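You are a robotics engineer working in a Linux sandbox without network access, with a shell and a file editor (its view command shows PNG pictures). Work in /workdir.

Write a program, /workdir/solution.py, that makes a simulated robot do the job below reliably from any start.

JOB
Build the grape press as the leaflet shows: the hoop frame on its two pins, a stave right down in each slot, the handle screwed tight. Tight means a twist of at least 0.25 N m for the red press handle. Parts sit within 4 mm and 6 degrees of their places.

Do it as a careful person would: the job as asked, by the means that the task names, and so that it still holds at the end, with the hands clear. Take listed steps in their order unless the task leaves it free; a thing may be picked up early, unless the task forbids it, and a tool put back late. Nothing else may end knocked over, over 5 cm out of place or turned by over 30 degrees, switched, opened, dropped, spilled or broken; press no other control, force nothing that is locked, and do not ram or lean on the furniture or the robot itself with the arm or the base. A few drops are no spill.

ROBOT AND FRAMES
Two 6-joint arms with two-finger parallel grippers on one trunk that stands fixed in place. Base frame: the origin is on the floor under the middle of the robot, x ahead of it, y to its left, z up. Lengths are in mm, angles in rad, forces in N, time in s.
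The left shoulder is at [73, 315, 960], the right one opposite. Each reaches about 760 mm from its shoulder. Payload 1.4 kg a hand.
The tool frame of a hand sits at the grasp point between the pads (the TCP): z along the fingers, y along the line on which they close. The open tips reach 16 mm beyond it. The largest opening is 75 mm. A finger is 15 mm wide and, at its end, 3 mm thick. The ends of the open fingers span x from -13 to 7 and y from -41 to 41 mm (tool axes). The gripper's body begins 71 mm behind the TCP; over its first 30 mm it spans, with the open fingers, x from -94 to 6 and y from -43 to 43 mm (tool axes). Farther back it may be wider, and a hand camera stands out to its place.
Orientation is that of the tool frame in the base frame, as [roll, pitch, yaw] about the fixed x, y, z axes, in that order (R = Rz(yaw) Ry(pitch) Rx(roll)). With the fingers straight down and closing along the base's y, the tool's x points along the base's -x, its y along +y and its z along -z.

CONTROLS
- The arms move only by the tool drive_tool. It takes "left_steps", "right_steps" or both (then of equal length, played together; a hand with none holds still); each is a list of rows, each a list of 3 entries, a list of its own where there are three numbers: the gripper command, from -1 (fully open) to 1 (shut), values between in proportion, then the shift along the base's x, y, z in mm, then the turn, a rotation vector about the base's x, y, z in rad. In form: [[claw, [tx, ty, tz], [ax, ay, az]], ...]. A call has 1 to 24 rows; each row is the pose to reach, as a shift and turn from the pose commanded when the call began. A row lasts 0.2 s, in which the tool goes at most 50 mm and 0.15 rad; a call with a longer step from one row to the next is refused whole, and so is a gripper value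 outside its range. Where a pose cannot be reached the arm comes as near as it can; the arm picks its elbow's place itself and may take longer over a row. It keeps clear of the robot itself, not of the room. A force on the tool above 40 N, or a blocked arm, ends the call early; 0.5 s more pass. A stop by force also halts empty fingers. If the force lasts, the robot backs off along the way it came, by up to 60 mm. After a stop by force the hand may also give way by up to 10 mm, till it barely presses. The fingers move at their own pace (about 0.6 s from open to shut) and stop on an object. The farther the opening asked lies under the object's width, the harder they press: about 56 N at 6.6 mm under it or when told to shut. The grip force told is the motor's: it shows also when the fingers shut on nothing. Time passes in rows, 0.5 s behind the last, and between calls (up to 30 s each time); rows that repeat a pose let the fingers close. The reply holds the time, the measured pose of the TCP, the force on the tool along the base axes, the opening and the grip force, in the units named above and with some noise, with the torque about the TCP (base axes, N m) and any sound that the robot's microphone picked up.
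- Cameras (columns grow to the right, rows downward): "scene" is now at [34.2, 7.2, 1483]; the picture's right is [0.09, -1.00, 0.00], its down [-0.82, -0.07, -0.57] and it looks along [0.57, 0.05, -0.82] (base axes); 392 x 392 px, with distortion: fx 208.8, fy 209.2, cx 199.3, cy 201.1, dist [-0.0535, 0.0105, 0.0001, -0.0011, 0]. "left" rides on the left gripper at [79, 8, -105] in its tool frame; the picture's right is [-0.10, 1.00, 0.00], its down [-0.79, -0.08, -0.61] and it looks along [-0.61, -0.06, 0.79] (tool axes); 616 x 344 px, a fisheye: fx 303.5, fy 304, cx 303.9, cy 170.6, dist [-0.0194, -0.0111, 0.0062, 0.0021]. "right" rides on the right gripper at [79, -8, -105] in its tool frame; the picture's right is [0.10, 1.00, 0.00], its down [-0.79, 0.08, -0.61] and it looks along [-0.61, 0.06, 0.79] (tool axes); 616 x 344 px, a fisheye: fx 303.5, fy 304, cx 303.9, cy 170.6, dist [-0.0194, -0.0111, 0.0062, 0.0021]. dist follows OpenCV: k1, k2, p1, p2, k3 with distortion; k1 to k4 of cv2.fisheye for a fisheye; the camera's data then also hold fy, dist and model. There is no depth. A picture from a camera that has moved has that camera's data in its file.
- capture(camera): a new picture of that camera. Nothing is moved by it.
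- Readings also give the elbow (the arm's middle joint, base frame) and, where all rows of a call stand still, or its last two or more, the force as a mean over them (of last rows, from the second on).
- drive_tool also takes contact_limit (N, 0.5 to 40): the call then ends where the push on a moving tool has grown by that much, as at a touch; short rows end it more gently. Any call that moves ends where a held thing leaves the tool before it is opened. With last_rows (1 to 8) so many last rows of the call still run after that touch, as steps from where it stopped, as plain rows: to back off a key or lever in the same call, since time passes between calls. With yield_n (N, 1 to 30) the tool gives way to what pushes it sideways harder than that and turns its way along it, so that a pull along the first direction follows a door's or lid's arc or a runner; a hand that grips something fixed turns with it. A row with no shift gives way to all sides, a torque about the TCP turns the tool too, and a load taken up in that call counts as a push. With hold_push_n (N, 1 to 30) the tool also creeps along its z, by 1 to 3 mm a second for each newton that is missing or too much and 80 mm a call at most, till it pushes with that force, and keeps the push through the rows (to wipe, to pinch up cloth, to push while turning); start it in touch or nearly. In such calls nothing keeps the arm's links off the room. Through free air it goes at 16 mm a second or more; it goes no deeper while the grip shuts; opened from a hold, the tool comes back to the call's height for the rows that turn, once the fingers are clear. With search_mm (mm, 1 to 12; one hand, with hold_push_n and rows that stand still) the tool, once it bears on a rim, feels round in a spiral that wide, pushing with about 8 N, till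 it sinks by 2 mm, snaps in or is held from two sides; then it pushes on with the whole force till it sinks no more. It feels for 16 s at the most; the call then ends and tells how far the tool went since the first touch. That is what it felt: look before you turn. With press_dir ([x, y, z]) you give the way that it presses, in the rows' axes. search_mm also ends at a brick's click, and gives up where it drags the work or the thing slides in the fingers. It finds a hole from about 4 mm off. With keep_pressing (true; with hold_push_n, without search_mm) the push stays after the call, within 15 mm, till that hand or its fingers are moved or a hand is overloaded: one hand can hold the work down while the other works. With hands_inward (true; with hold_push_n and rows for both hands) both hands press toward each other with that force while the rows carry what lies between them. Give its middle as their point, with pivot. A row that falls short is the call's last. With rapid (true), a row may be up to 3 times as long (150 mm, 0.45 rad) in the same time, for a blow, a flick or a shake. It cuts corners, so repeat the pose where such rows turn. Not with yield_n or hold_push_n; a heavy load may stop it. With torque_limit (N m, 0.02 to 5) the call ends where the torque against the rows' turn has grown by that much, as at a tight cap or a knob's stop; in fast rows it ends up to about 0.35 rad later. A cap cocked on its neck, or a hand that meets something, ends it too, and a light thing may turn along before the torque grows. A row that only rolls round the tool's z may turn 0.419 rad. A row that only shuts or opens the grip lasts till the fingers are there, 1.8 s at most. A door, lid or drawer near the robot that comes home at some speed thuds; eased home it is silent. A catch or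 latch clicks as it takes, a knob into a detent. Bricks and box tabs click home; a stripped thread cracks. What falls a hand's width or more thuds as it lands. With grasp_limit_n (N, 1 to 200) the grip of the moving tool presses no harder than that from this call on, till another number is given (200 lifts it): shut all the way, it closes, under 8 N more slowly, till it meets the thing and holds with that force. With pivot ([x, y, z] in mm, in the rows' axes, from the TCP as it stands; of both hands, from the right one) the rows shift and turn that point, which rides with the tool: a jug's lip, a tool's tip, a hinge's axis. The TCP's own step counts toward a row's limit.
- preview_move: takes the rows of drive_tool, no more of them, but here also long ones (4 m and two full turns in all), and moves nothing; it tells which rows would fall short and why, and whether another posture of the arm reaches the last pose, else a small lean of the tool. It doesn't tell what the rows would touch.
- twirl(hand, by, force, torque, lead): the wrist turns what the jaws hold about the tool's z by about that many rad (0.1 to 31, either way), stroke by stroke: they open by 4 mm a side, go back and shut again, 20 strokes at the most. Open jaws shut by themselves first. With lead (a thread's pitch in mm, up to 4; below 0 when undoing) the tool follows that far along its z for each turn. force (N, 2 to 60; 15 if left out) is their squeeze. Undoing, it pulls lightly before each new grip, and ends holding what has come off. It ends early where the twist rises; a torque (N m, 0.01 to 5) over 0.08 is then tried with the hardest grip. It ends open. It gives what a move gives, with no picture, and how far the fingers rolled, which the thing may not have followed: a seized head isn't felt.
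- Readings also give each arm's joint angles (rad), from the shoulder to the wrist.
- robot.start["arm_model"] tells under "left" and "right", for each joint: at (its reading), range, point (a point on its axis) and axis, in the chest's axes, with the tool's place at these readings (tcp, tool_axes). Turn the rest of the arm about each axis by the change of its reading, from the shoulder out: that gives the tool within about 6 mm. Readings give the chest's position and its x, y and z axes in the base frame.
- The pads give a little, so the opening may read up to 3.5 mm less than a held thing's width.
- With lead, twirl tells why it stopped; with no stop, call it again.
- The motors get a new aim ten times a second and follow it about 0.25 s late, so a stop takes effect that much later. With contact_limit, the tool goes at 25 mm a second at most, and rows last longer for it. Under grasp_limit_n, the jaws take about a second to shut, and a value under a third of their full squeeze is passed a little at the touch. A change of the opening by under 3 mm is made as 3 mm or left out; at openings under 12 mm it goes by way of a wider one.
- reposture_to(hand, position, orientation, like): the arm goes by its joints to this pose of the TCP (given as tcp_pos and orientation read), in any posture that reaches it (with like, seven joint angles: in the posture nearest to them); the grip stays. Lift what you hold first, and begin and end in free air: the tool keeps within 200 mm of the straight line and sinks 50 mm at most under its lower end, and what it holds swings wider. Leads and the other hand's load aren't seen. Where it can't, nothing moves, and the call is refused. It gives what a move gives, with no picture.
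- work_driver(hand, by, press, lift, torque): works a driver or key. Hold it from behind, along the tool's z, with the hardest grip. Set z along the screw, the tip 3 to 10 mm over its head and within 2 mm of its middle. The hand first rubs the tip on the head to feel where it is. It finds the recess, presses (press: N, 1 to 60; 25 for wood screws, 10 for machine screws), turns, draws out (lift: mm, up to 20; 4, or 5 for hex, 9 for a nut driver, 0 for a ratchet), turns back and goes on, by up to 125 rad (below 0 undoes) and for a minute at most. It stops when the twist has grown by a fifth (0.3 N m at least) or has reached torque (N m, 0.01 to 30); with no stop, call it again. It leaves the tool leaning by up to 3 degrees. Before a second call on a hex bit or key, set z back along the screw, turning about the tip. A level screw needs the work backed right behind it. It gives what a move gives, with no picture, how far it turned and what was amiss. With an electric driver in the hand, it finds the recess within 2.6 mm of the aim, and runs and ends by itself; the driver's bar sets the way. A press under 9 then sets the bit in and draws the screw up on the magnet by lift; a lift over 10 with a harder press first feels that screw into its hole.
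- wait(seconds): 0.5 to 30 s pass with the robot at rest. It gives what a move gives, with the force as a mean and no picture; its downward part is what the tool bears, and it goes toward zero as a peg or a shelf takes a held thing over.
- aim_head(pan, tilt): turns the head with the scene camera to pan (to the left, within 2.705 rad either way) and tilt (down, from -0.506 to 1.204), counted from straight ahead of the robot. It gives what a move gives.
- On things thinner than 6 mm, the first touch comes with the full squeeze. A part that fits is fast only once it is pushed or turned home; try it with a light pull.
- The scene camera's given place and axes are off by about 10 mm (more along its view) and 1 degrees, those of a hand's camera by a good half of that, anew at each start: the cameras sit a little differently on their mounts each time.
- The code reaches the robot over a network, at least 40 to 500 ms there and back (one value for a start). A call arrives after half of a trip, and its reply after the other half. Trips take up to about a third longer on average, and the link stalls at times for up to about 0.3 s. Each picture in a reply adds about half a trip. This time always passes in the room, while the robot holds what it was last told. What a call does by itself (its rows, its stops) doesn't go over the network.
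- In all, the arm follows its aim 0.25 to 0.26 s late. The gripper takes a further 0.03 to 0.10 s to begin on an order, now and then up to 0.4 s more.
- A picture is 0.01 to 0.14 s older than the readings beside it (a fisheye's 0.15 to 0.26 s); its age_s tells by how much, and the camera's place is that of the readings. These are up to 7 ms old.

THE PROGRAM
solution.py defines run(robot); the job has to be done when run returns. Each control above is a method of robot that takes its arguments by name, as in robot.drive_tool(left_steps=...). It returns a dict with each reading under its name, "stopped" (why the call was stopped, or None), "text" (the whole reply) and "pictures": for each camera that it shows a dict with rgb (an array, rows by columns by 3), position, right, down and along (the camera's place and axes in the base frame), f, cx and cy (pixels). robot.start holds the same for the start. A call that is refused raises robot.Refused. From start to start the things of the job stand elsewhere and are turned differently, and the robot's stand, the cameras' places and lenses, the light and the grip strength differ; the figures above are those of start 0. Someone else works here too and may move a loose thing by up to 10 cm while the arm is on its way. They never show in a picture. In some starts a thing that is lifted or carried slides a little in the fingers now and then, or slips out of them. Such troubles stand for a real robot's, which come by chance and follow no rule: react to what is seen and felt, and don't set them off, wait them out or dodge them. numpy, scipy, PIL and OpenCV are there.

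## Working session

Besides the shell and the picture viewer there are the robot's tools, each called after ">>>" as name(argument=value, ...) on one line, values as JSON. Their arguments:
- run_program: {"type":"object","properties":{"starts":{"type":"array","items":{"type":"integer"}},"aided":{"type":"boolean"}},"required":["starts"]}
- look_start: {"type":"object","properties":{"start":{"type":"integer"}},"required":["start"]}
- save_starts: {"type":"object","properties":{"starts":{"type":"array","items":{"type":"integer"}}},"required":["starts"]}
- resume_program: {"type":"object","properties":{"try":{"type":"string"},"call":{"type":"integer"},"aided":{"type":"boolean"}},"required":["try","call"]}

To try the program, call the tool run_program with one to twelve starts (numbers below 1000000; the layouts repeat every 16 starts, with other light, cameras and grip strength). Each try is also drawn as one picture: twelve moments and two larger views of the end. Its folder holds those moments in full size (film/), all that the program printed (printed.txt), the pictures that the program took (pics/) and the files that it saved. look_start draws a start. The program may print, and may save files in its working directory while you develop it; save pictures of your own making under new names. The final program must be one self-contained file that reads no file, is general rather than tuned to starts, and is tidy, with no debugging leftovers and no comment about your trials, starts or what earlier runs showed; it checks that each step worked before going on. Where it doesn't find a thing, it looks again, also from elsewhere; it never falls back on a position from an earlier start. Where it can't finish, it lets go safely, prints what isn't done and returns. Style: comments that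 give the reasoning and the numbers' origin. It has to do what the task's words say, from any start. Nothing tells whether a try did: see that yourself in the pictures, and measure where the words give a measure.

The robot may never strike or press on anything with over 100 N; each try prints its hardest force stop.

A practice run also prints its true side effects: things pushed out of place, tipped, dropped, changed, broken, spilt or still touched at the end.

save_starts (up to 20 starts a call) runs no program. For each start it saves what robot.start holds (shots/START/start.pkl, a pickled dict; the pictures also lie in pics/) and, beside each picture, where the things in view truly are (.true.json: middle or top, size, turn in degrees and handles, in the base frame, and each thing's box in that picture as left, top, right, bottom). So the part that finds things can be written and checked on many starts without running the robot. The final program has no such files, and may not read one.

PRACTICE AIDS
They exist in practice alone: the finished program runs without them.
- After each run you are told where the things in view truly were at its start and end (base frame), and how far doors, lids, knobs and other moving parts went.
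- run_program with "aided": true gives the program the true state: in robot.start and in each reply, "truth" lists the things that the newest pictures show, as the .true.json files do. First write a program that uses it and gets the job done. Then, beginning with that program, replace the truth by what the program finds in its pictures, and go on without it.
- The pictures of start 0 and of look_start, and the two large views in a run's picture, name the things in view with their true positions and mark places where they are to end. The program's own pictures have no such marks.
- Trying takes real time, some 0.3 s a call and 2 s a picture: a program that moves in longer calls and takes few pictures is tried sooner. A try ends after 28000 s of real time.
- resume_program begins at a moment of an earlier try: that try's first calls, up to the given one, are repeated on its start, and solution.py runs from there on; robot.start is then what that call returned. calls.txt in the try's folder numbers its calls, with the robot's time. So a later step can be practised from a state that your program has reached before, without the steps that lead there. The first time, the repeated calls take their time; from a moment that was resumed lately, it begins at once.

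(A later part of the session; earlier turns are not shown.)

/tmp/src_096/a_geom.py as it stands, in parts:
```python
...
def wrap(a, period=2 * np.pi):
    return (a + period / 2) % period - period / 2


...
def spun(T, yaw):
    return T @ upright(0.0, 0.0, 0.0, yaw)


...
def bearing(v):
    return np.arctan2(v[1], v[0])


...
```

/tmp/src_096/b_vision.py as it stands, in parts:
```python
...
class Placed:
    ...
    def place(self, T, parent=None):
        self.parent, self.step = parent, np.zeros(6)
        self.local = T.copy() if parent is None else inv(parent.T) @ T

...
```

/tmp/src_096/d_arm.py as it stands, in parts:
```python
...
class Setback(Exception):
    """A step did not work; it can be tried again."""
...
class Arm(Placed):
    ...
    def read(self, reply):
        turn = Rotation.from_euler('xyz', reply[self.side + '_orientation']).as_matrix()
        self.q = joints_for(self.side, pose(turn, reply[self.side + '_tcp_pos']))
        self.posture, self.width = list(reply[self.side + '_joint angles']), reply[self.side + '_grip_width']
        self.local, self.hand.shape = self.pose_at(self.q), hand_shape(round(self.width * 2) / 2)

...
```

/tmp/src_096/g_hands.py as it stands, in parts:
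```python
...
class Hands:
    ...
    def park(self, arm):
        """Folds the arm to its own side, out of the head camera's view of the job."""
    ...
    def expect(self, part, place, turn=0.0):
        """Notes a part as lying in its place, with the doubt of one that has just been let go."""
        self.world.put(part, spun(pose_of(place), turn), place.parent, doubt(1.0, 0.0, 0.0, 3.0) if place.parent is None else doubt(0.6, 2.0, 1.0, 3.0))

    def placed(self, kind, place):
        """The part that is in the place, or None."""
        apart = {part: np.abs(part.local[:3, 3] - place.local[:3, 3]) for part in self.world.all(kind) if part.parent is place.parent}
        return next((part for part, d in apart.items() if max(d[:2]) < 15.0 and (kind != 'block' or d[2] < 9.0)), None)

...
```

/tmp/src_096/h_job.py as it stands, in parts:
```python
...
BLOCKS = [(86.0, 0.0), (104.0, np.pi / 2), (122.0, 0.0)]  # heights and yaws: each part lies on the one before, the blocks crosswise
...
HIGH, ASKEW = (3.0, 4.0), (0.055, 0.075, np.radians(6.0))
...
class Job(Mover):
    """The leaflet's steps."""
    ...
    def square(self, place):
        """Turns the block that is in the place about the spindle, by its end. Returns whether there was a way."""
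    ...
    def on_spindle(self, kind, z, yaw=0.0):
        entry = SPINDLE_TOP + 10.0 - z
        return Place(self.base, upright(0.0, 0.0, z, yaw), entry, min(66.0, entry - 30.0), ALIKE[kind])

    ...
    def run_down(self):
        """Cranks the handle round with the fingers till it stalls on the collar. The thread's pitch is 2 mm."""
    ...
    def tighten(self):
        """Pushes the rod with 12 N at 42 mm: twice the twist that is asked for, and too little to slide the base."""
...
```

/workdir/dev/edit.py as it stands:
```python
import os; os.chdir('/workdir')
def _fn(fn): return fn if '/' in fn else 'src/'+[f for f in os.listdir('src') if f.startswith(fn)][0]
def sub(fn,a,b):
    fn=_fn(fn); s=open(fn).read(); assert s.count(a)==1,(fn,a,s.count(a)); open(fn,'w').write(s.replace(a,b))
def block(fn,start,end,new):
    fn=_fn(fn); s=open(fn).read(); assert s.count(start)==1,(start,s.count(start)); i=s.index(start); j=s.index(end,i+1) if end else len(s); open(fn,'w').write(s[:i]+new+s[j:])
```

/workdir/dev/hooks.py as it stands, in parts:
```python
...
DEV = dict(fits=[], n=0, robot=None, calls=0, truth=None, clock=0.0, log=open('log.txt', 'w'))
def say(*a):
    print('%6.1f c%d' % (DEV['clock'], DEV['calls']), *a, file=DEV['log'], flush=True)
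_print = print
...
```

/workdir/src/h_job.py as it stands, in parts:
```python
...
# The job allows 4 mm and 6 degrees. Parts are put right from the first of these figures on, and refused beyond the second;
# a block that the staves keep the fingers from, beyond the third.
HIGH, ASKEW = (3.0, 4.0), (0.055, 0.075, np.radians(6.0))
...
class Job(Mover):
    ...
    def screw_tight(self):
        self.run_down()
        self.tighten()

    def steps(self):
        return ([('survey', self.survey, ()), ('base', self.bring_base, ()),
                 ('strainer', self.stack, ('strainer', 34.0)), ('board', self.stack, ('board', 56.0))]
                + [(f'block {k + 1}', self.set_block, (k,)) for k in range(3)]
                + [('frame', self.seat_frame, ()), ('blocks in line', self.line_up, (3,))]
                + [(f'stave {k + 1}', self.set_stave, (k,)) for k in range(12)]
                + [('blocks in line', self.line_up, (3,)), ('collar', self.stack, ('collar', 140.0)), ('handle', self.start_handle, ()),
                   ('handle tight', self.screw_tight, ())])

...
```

```bash
cd /workdir && python - <<'E'
import cv2,numpy as np
ims=[]
for r,n in [('097','690_right'),('097','694_right'),('098','700_right'),('098','702_right')]:
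    im=cv2.imread(f'runs/{r}_start360/pics/{n}.png')[::-1,::-1][110:330,200:440]
    im=(255*(im/255.)**.6).astype(np.uint8)
    im=cv2.resize(im,None,fx=2,fy=2,interpolation=cv2.INTER_CUBIC)
    cv2.putText(im,n,(4,16),0,.55,(0,255,255),2); ims.append(im)
cv2.imwrite('dev/m.png',np.hstack(ims))
E
sed -n '/    def insist/,/    def slide/p' src/d_arm.py; sed -n 1,10p src/f_plan.py; sed -n '/^def tool_on/,/^def /p' src/f_plan.py; sed -n '/^def choose_touch/,$p' src/f_plan.py | head -40
```

```text
    def insist(self, most=3.0):
        """Brings the tool to the height aimed at, against a sticking shoulder or with up to most N on what is under it."""
        force, give = 0.0, np.sum(slopes(lambda q: forward(self.side, q), self.aim)[2] ** 2 / STIFFNESS)  # mm a newton
        while abs(self.shortfall()[2]) > 1.8 and abs(force) < most:
            force += np.sign(force or self.shortfall()[2]) * np.clip(abs(self.shortfall()[2]) / give, 0.6, most - abs(force) + 0.01)
            self.follow([self.aim], wrench_of(force * UP), hold=0)
            if force * self.shortfall()[2] < 0.0:
                break

    def shortfall(self):
        return self.pose_at(self.aim)[:3, 3] - self.at

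    def line(self, T, pace):
        """The path straight from the pose aimed at to T, at up to pace mm a row."""
        start = self.pose_at(self.aim)
        step = step_between(start, T)
        n = int(max(np.linalg.norm(step[:3]), 300.0 * np.linalg.norm(step[3:])) / pace) + 1
        return [self.solve(moved(start, step * (k + 1) / n)) for k in range(n)]

    def slide(self, by, pace=12.0, insist=0.0):


# ----------------------------------------------------------------------------------------------
# Choosing a grip
# ----------------------------------------------------------------------------------------------

# A way to hold a part: the fingers' heading and the pinched spot in the part's frame, the height of the
# fingertips' lowest corner, the part's width there, the opening with which to come and go, and what speaks against it.
Hold = namedtuple('Hold', 'heading x y tips width opening cost', defaults=[0.0])

def tool_on(hold, tilt, sideways=0.0):
    R = rot_z(hold.heading) @ rot_x(sideways) @ tool_axes(0.0, tilt)
    lowest = TIPS * [-1.0 if tilt < 0.0 else 1.0, 1.0, 1.0]
    return pose(R, [hold.x, hold.y, hold.tips - (R @ (lowest - PINCH))[2]] - R @ PINCH)


def tips_at(point, heading, tilt, roll=0.0):
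def choose_touch(world, options, width, ignore=()):
    """The best way to put the fingertips on something. Each option is a cost, the tool's pose at the touch, and
    the shift that it is to make from there. Returns the arm, the pose and the shift; or None."""
    best, least = None, np.inf
    for arm in world.arms:
        room = Room(world, arm, ignore=[*ignore, *world.arms])
        for cost, T, shift in sorted(options, key=lambda option: option[0]):
            poses = [T, shifted(T, 20.0 * UP), shifted(T, 45.0 * UP), shifted(T, shift / 2), shifted(T, shift)]
            cost += awkwardness(arm, poses) if cost < least else 0.0
            if cost < least:
                gap = min(room.gap(P, width) for P in poses[:3])
                if gap > 1.5 and cost + 0.8 * ramp(gap, 6.0, 1.5) < least:
                    best, least = (arm, T, shift), cost + 0.8 * ramp(gap, 6.0, 1.5)
    return best


def drag_poses(part, outward, shift):
    """Poses of shut fingers, with their costs, from which they can draw a part along by the shift.

    Up to a tilt of 42 degrees their pads meet its top and hold there. Beyond that they slide, and must reach
    over an edge instead; with the hand rolled on its side they reach the farthest."""
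    heading, spots, hooks = bearing(-shift), [], []
    if part.kind == 'block':
        # Drawn by one end, a block also swings into line with the arm.
        spots = [(0.04 * abs(y), apply(part.T, [x, y, 18.0])) for x in (-38.0, 38.0) for y in (-9.0, 0.0, 9.0)]
        across = abs(np.sin(heading - part.yaw))
        hooks = [apply(part.T, [x, 0.0, 12.0]) + (17.0 / across + 11.0) * toward(heading) for x in (-28.0, 28.0) if across > 0.87]
    else:
        hooks = [part.at + (HUBS[part.kind][0] + 11.0) * toward(heading) + (HUBS[part.kind][1] - 6.0) * UP]
    if part.kind in PLATES:
        radius, z = PLATES[part.kind]
        spots = [(cost, part.at - (radius - inset) * toward(outward) + z * UP) for cost, inset in ((0.0, 18.0), (0.3, 12.0), (0.7, 8.0))]
    return ([(cost + 0.5 * tilt - 0.01 * (point - part.at) @ unit(shift), tips_at(point, outward + swing, tilt))
             for cost, point in spots for swing in (0.0, -0.35, 0.35) for tilt in TILTS[3:7]]
            + [(0.8 + tilt + abs(swing) - 0.01 * (point - part.at) @ toward(outward + np.pi), tips_at(point, heading + swing, tilt, roll))
               for point in hooks for swing in (0.0, -0.25, 0.25) for tilt in TILTS[4:] for roll in (0.0, -np.pi / 2, np.pi / 2)])


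def in_the_way(world, body, shifts, margin=12.0):
    """For each other thing on the table, whether the body would come within the margin of it when slid by each of the shifts."""
```

View /workdir/dev/m.png

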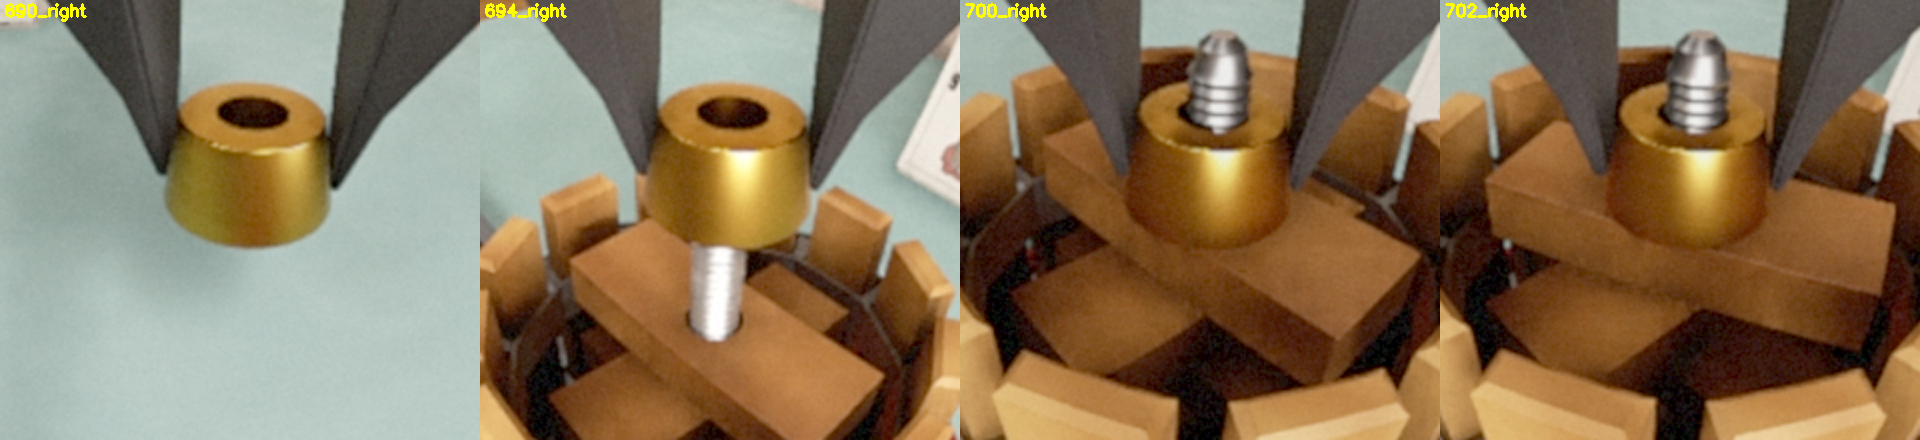

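```bash
cd /workdir && cat dev/b.sh && ls dev && cat dev/tail.py 2>/dev/null | head -150; grep -n "LEANS" src/*.py
```

```text
#!/bin/bash
# dev build: dev/b.sh "args of dev_run" [extra code on stdin with -]
cd /workdir; { cat src/*.py dev/hooks.py | sed "s/^        if merits\[best\] < /        DEV['merits'] = '%.2f vs %.2f' % (merits[best], np.max(merits * others))\n&/"; [ "$2" = "-" ] && cat; echo "def run(robot): dev_run(robot, $1)"; } > solution.py; python -c "import ast;ast.parse(open('/workdir/solution.py').read())"
D.pkl
b.sh
ba.py
baskets.png
baskets2.png
cam.py
dr.sh
dry.py
edit.py
end.py
gw.py
hooks.py
kin.py
l.sh
last_frames.png
lay.pkl
lay.py
lib.py
m.png
m1.png
m2.png
map.py
mont.py
ms.py
off.py
ov.py
par.py
plot.py
pv.py
rec.pkl
replay.py
s311.png
sheet.py
side.png
st.py
sub.py
sv.py
sy.sh
syn.py
t1.py
t2.py
t3.py
t4.py
t5.py
t6.py
t7.py
tri.py
turns.py
u1.py
u10.py
u2.py
u3.py
u4.py
u5.py
u6.py
u7.py
u9.py
v.py
w.py
x.sh
xlib.py
src/e_world.py:106:        self.lean = LEANS[0]  # the tilt of the fingers that is preferred
src/f_plan.py:46:LEANS = (0.2, 0.2, -0.2, 0.5, 0.0, 0.35, 0.2, 0.6)
src/h_job.py:379:        for setbacks, lean in enumerate(LEANS):
```

```bash
cd /workdir && cat dev/hooks.py; cat dev/dr.sh; grep -n "def orient" -A45 src/e_world.py | head -90
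```

```text
# ================= development hooks (not part of the final program) =================
import pickle, time, os, sys, traceback, io
np.set_printoptions(precision=1, suppress=True, linewidth=200)
DEV = dict(fits=[], n=0, robot=None, calls=0, truth=None, clock=0.0, log=open('log.txt', 'w'))
def say(*a):
    print('%6.1f c%d' % (DEV['clock'], DEV['calls']), *a, file=DEV['log'], flush=True)
_print = print
def print(*a, **k):
    if 'file' not in k: say('PRINT', *a)
    if 'file' not in k and sys.exc_info()[0] not in (None, Setback): say(traceback.format_exc()); _print('UNFORESEEN')
    _print(*a, **k)
class Spy:
    def __init__(s, robot): s.r = robot; s.start = robot.start; s.Refused = robot.Refused
    def __getattr__(s, name):
        f = getattr(s.r, name)
        def g(**k):
            r = f(**k); DEV['calls'] += 1; DEV['clock'] = r.get('clock', DEV['clock']); DEV['reply'] = r if 'left_force' in r else DEV.get('reply')
            if r.get('truth'): DEV['truth'] = r['truth']
            DEV['fresh'] = r.get('truth')
            if name == 'capture':
                pic = dict(r['pictures'][k['camera']]); DEV['pic'] = pic
            if 'out of reach' in r.get('text', ''): say('SHORT', [l for l in r['text'].split('\n') if 'out of reach' in l])
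            if r.get('stopped') or 'sound' in r or 'heard' in r.get('text', ''): say('REPLY', name, str(r.get('stopped'))[:60], [(r[s + '_tcp_pos'], r[s + '_force']) for s in ('left', 'right') if s + '_steps' in k], {k: v for k, v in r.items() if 'sound' in k or 'heard' in k}, [l for l in r['text'].split('\n') if 'heard' in l or 'sound' in l])
            return r
        return g
def dev_draw(view, bodies, screens, s=2):
    im = cv2.resize(view.rgb[:, :, ::-1], None, fx=s, fy=s, interpolation=cv2.INTER_CUBIC); im = (255 * (im / 255.) ** .75).astype(np.uint8)
    for b in bodies:
        P, _ = visible_edges(view, b, screens)
        for u in view.project(apply(b.T, P)): cv2.circle(im, (int(((u[0] + .5) * s - .5) * 16), int(((u[1] + .5) * s - .5) * 16)), 14, (0, 255, 0) if b.match > 0.45 else (255, 0, 255), -1, cv2.LINE_AA, 4)
    return np.ascontiguousarray(im[::-1, ::-1]) if view.fisheye else im
class Pick(pickle.Pickler):
    def persistent_id(s, o):
        if isinstance(o, Spy): return 'robot'
        if isinstance(o, Shape):
            return next(('shape ' + k for k, v in SHAPES.items() if v is o), 'hand')
        if isinstance(o, type) and globals().get(o.__name__) is o and o.__module__ == World.__module__: return 'class ' + o.__name__
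        if isinstance(o, np.ndarray) and o.size > 100000: return 'none'
class Unpick(pickle.Unpickler):
    def persistent_load(s, k):
        if k == 'robot': return DEV['robot']
        if k == 'hand': return hand_shape(OPEN)
        if k == 'none': return None
        return SHAPES[k[6:]] if k.startswith('shape') else globals()[k[6:]]
def dump(o, fn):
    with open(fn, 'wb') as f: Pick(f).dump(o)
def dev_true(b, s, a):
    tr = DEV.get('fresh') or []; B = [t for t in tr if 'base' in t['name']]; S = [t for t in tr if 'oak stave' in t['name'] and np.linalg.norm(np.array(t['centre']) - s.middle) < 30]
    if not (B and S): return []
    yaw = np.radians(B[0][[k for k in B[0] if 'turn' in k or 'yaw' in k][0]]); c = np.array(B[0]['centre']) + 11.0 * toward(yaw + np.pi / 2); c[2] = 740
    return ['TRUE mid', rot_z(-a - yaw) @ (np.array(S[0]['centre']) - c) - [68, 0, 176], 'tilt', S[0].get('tilt'), 'yaw %.0f' % wrap(S[0][[k for k in S[0] if 'turn' in k or 'yaw' in k][0]] - np.degrees(yaw + a) - 90, 180)]
_look, _measure, _settle, _slide, _choose, _open = World.look, World.measure, Arm.settle, Arm.slide, choose_grip, Arm.open_to
def look(self, arm, *singles, **k):
    DEV['n'] += 1; DEV['m'] = []
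    view, seen = _look(self, arm, *singles, **k)
    os.makedirs('ov', exist_ok=True)
    cv2.imwrite('ov/%03d.jpg' % DEV['n'], dev_draw(view, self.bodies, self.screens()))
    say('look', DEV['n'], arm.side if arm else 'scene', ' '.join(DEV['m']))
    if singles and singles[0].kind == 'stave' and singles[0].parent in self.arms and self.all('base'):
        b, s = self.one('base'), singles[0]; p = apply(inv(b.T), s.at); a = np.round(bearing(p) / (np.pi / 6)) * np.pi / 6
        if np.hypot(*p[:2]) < 100:
            say('  foot r/t/z', rot_z(-a) @ p - [68, 0, 118], 'mid', rot_z(-a) @ apply(inv(b.T), s.middle) - [68, 0, 176], 'yaw %.1f' % np.degrees(wrap(s.yaw - b.yaw - a - np.pi / 2, np.pi)), *dev_true(b, s, a))
    return view, seen
_try = World.try_fit
def try_fit(self, view, group):
    r = _try(self, view, group); DEV['fits'].append((r[0], sum(x.seen for x in group), [(x.seen, x.match) for x in group])); return r
World.try_fit = try_fit
def measure(self, view, group, *a, **k):
    DEV['fits'] = []; b = group[0]; T0 = inv(view.T) @ b.T; ok = _measure(self, view, group, *a, **k); s = step_between(view.T @ T0, b.T)
    f = DEV['fits']; wide = int(len(f) > 1 and f[1][0] > max(f[0][0], .4) + .06)
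    DEV.setdefault('m', []).append('%s%s:%s%.2f/%d(%.1f,%.1f)' % ('' if ok else '!', b.kind[:4].replace('hand', b.kind[:5]), '%.2f>>' % f[0][0] if wide else '', f[wide][0], f[wide][1], np.linalg.norm(s[:3]), np.degrees(np.linalg.norm(s[3:]))))
    return ok
def settle(self, T, *a, **k):
    c = DEV['calls']; _settle(self, T, *a, **k); s = step_between(self.T, T)
    say('  settle', self.side, DEV['calls'] - c, 'at', self.at, 'miss', s[:3], s[3:] * 1e3, 'lag', (self.aim - self.q) * 1e3)
def slide(self, by, *a, **k):
    r = _slide(self, by, *a, **k); say('  slide', np.array(by), 'short', r, 'F', DEV['reply'][self.side + '_force'], 'lag', (self.aim - self.q) * 1e3); return r
def open_to(self, w):
    _open(self, w); say('  grip', w, '->', self.width, 'at', self.at)
def choose_grip(world, arms, part, place, *a, **k):
    t = time.process_time(); g = _choose(world, arms, part, place, *a, **k)
    if g and not a and not k: say('grip', part.kind, g.arm.side, 'hold', np.array(g.hold), 'tilt %.0f' % np.degrees(np.arccos(-g.G[2, 2])), 'turns %.0f %.0f' % (np.degrees(g.turn), np.degrees(g.place_turn)), '%.1fs' % (time.process_time() - t))
    return g
World.look, World.measure, Arm.settle, Arm.slide, Arm.open_to = look, measure, settle, slide, open_to
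_wg = Arm.wiggle
def wiggle(self, p):
    c = DEV['calls']; r = _wg(self, p)
    if DEV['calls'] > c: say('  WIGGLE', DEV['calls'] - c, r)
    return r
Arm.wiggle = wiggle
_misfit = misfit
def misfit(part, place):
    r = _misfit(part, place); say('MISFIT', part.kind, 'high %.1f tilt %.1f turn %.1f' % (r[0], np.degrees(r[1]), np.degrees(r[2])), 'xy', (part.local - place.local)[:2, 3]); return r
_follow = Arm.follow
def follow(self, path, wrench=NO_WRENCH, hold=1):
    _follow(self, path, wrench, hold)
    if np.abs(np.asarray(wrench).reshape(-1, 6)[-1, :3]).max() > 3.1: say('  push', np.asarray(wrench).reshape(-1, 6)[-1, :3], 'at', self.at, 'short', self.shortfall(), 'F', DEV['reply'][self.side + '_force'])
Arm.follow = follow
_touch = choose_touch
def choose_touch(*a, **k):
    r = _touch(*a, **k); say('touch', r and (r[0].side, r[1][:3, 3], 'tilt %.0f' % np.degrees(np.arccos(-r[1][2, 2])), r[2])); return r
_locate = World.locate
def locate(self, view, body, middle, radius):
    p = body.at.copy(); r = _locate(self, view, body, middle, radius); say('  locate', body.kind, r, p[:2], '->', body.at[:2], 'yaw %.0f' % np.degrees(body.yaw)); return r
World.locate = locate
_orient = World.orient
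def orient(self, view, body):
    y, t = body.yaw, time.process_time(); M = []; global ramp
    r = _orient(self, view, body); say('  orient', body.kind, r, '%.0f -> %.0f' % (np.degrees(y), np.degrees(body.yaw)), DEV.get('merits'), '%.1fs' % (time.process_time() - t)); return r
World.orient = orient
_drive = Arm.drive
def drive(self, steps, **o):
    _drive(self, steps, **o)
    if o: say('  HP', len(steps), self.at, 'tilt %.0f' % np.degrees(np.arccos(-self.T[2, 2])), 'w', self.width, DEV['reply'][self.side + '_force'])
Arm.drive = drive
_ca = Job.crank_angle
def crank_angle(self, arm):
    a = _ca(self, arm); s = apply(arm.T, CRANK) - self.base.at
    if DEV.get('ca') != DEV['calls']: DEV['ca'] = DEV['calls']; say('  crank %.0f lag %.0f r %.0f z %.1f' % (np.degrees(a), np.degrees(wrap(a - bearing(apply(arm.pose_at(arm.aim), CRANK) - self.base.at))), np.hypot(*s[:2]), s[2] - HANDLE_ARM_Z), DEV['reply'][arm.side + '_force'])
    return a
Job.crank_angle = crank_angle
_pw = Hands.post_watcher
def post_watcher(self, arm):
    w = _pw(self, arm); d = w and arm.load.at - apply(w.T, CAMERA)
    say('  watcher', w and 'far %.0f across %.2f elev %.0f' % (np.linalg.norm(d), abs(toward(bearing(d)) @ arm.T[:3, 1]), np.degrees(np.arcsin(-unit(d)[2])))); return w
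Hands.post_watcher = post_watcher
def dev_start(robot, resume=None):
    DEV['robot'] = Spy(robot)
    if resume is None: return Job(DEV['robot']), 0
    with open(resume, 'rb') as f: job, k, DEV['calls'], DEV['n'] = Unpick(f).load()
    if job.world.filter.P is None:
        F = job.world.filter; P = Unpick(open(resume[:-6] + '12.pkl', 'rb')).load()[0].world.filter.P; n = max(s.stop for s in F.slots.values())
        F.P = block_diag(P, *[doubt(.3, .3, .3, 1.)] * ((n - len(P)) // 6))
        for m in list(F.slots):
            if isinstance(m, Body) and m not in job.world.bodies: F.drop(m)
    job.world.note(robot.start); job.world.lenient, job.lost_at, job.setbacks = False, [], 0
    for a in job.arms: a.in_step = False
    for b in job.world.bodies + job.world.ghosts: b.name = getattr(b, 'name', b.kind)
    if not hasattr(job.world, 'wanted'): job.world.wanted, job.world.dropped = LOOSE, set()
    if not hasattr(job.world, 'unturned'): job.world.unturned = set(); job.__dict__.pop('base', None)
    if not hasattr(job.world, 'sure'): job.world.sure, job.world.ghosts, job.grip = set(job.world.bodies), [], None; k += (k > 7) + (k > 19)
    return job, k
def dev_run(robot, resume=None, last=99, skip=(), then=None):
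    job, first = dev_start(robot, resume)
    try:
        for k, (name, step, arguments) in enumerate(job.steps()):
            if first <= k <= last and k not in skip:
                dump((job, k, DEV['calls'], DEV['n']), 'ck%02d.pkl' % k); say('=====', k, name)
                if not job.attempt(name, step, arguments): job.withdraw(); raise RuntimeError('gave up ' + name)
        if last >= first: dump((job, min(last, k) + 1, DEV['calls'], DEV['n']), 'ck%02d.pkl' % (min(last, k) + 1)); say('===== end')
        if then: then(job)
        elif last > 30: job.withdraw(); print('The press is built.')
    except Exception:
        say(traceback.format_exc()); _print(traceback.format_exc()[-200:]); dump((job, k, DEV['calls'], DEV['n']), 'fail.pkl'); say('===== FAIL')
        for c in ('left', 'right', 'scene'): robot.capture(camera=c)
_lk = World.likeliest
def likeliest(self, view, body, *a):
    r = _lk(self, view, body, *a)
    if body.name in self.dropped or body.name == 'stave': say('   as', body.kind, '%.2f' % r[0])
    return r
World.likeliest = likeliest
_mm = World.measure_mount
def measure_mount(self, view, hand):
    T0 = inv(view.T) @ hand.T; _mm(self, view, hand); DEV['m'].append('hand:%.2f(%.1f)' % (hand.match, np.linalg.norm(step_between(view.T @ T0, hand.T)[:3])))
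World.measure_mount = measure_mount
#!/bin/bash
# dev/dr.sh N... : dry runs on two cores, summary only; details in /tmp/d1.txt /tmp/d2.txt
cd /workdir; A=(); B=(); i=0; for s in "$@"; do if ((i++ % 2)); then A+=($s); else B+=($s); fi; done
python dev/dry.py "${A[@]}" > /tmp/d1.txt 2>&1 & python dev/dry.py "${B[@]}" > /tmp/d2.txt 2>&1; wait
cat /tmp/d1.txt /tmp/d2.txt | sort -n | awk '{n=0;w=0;t=0; for(i=1;i<=NF;i++){if($i~/!!|LIMIT|Error/)n++; if($i~/NOW|BAD/)w++; if($i~/>T/)t++}; printf "%s:%s b%d nw%d r%d %s | ", $1,$2,n,w,t,$NF}'; echo
301:    def orient(self, view, body):
302-        """Tries a body's features at every yaw. If one stands out, the body is turned to it. Returns whether it was."""
303-        shape, former, yaws_found, merits = SHAPES[body.kind + ' features'], body.T, [], []
304-        slight = doubt(0.7, 0.3, 0.1, 0.4 * np.degrees(shape.turns[1]))
305-        for turn in shape.turns:
306-            body.place(spun(former, turn), body.parent)
307-            features = Body('features', shape, body.T)
308-            # A block is wood on wood, so only its edges tell, and half of them match anyhow.
309-            contrast = (track(view, [features], self.screens(), slight)[0] ** 3 if body.kind == 'block'
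310-                        else search(view, [features], self.screens(), slight, tries=60))
311-            if contrast > 0.1:
312-                fit(view, [features], self.screens(), slight, 2.0)
313-            yaws_found.append(features.yaw)
314-            merits.append(contrast * features.match * ramp(features.seen, 0.0, 25.0))
315-        best = np.argmax(merits)
316-        others = np.abs(wrap(shape.turns - shape.turns[best], shape.turns[-1] + shape.turns[1])) > 0.3
317-        # In plain sight they give about 0.5, at a wrong yaw under 0.1. Where the frame's lugs may be out of sight, its hoop gives 0.15.
318-        least = 0.25 if body.kind == 'frame' and not self.in_sight(view, body, 0.5) else 0.15
319-        if merits[best] < least + 1.5 * np.max(merits * others):
320-            body.place(former, body.parent)
321-            return False
322-        body.place(spun(former, yaws_found[best] - bearing(former[:3, 0])), body.parent)
323-        self.filter.reset(body, doubt(4.0, 0.2, 0.05, 3.0) if body.parent is None else doubt(0.5, 2.5, 0.7, 3.0))
324-        self.unturned.discard(body)
325-        return self.measure(view, self.group(body))
326-
327-    def survey_view(self):
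328-        """A picture from the head's camera. It adds to two outlines: of all that may be the table top, and of what surely is."""
329-        view = self.top_view = self.capture()
330-        for stuff, known in self.tops.items():
331-            plain = cv2.morphologyEx((view.stuff[stuff] > 0.6).astype(np.uint8), cv2.MORPH_OPEN, np.ones((3, 3)))
332-            labels = cv2.connectedComponents(cv2.dilate(plain, np.ones((2, 2))))[1] * plain
333-            top = np.argmax(np.bincount(labels.ravel(), (view.stuff['teal'] * plain).ravel()))  # a sunlit floor may make a larger patch
334-            self.tops[stuff] = hull(np.r_[known, np.argwhere(labels == top)[:, ::-1]])
335-        return view
336-
337-    def table(self, surely=False):
338-        """The table top's outline, by the head camera's place as it is now known."""
339-        return self.top_view.on_level(self.tops['teal' if surely else 'table'], TABLE_Z)
340-
341-    def standing(self):
342-        return [body for body in self.bodies if body.parent is None]
343-
344-    def missing(self):
345-        return list((Counter(self.wanted) - Counter(body.name for body in self.bodies)).elements())
346-
```

```bash
cd /workdir && python - <<'E'
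exec(open('/workdir/dev/edit.py').read())
sub('h','''        self.run_down()
        self.tighten()

''','''        self.run_down()
        self.tighten()
        top = self.on_spindle('block', *BLOCKS[-1])
        if abs(self.turn_of(top)) > ASKEW[2]:
            self.square(top)  # that may slacken the handle, so the step is done again
            raise Setback('the top block has turned under the handle')

''')
sub('h','''    def steps(self):
        return''','''    def steps(self):
        in_line = ('blocks in line', self.line_up, (3,))
        return''')
sub('h','''[('frame', self.seat_frame, ()), ('blocks in line', self.line_up, (3,))]''','''[('frame', self.seat_frame, ()), in_line]''')
sub('h','''[('blocks in line', self.line_up, (3,)), ('collar', self.stack, ('collar', 140.0)), ('handle', self.start_handle, ()),
                   ('handle tight', self.screw_tight, ())])''','''[in_line, ('collar', self.stack, ('collar', 140.0)), in_line]
                + [('handle', self.start_handle, ()), ('handle tight', self.screw_tight, ())])''')
sub('h','''# a block that the staves keep the fingers from, beyond the third.''','''# a block that the staves or the handle keep the fingers from, beyond the third.''')
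E
dev/dr.sh 0 5 && dev/b.sh "" - <<'E'
def spoil(job, turn):
    top = job.on_spindle('block', *BLOCKS[-1])
    ok = job.square(top._replace(local=spun(top.local, turn)))
    say('SPOIL', ok, np.degrees(turn)); _print('spoil', ok, round(np.degrees(turn)))
    job.expect(job.placed('block', top), top)
    for a in job.arms: job.park(a)
_steps = Job.steps
def steps(self):
    s = _steps(self); n = int(DEV['robot'].start['pictures']['scene']['rgb'].astype(int).sum()); sign = 1 - 2 * (n // 3 % 2)
    if n % 3 != 0: s.insert(25, ('spoil', spoil, (self, -0.3 * sign)))
    s.insert(23, ('spoil', spoil, (self, (0.42, 0.2, 0.42)[n % 3] * sign)))
    return s
Job.steps = steps
_turn_of = Job.turn_of
def turn_of(self, place):
    r = _turn_of(self, place); tr = DEV.get('fresh') or []
    B = [t['yaw'] for t in tr if 'frame' in t['name']]; K = [t['yaw'] for t in tr if 'block' in t['name'] and abs(t['centre'][2] - 749 - place.local[2, 3]) < 5]
    if B and K: say('TURN z%.0f seen %.1f true %.0f' % (place.local[2, 3], np.degrees(r), wrap(K[0] - B[0] - np.degrees(bearing(place.local[:3, 0])), 180)))
    return r
Job.turn_of = turn_of
E
```

```text
0:12s b0 nw0 r2 crankL40 | 5:11s b0 nw0 r2 crankR40 | 
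```

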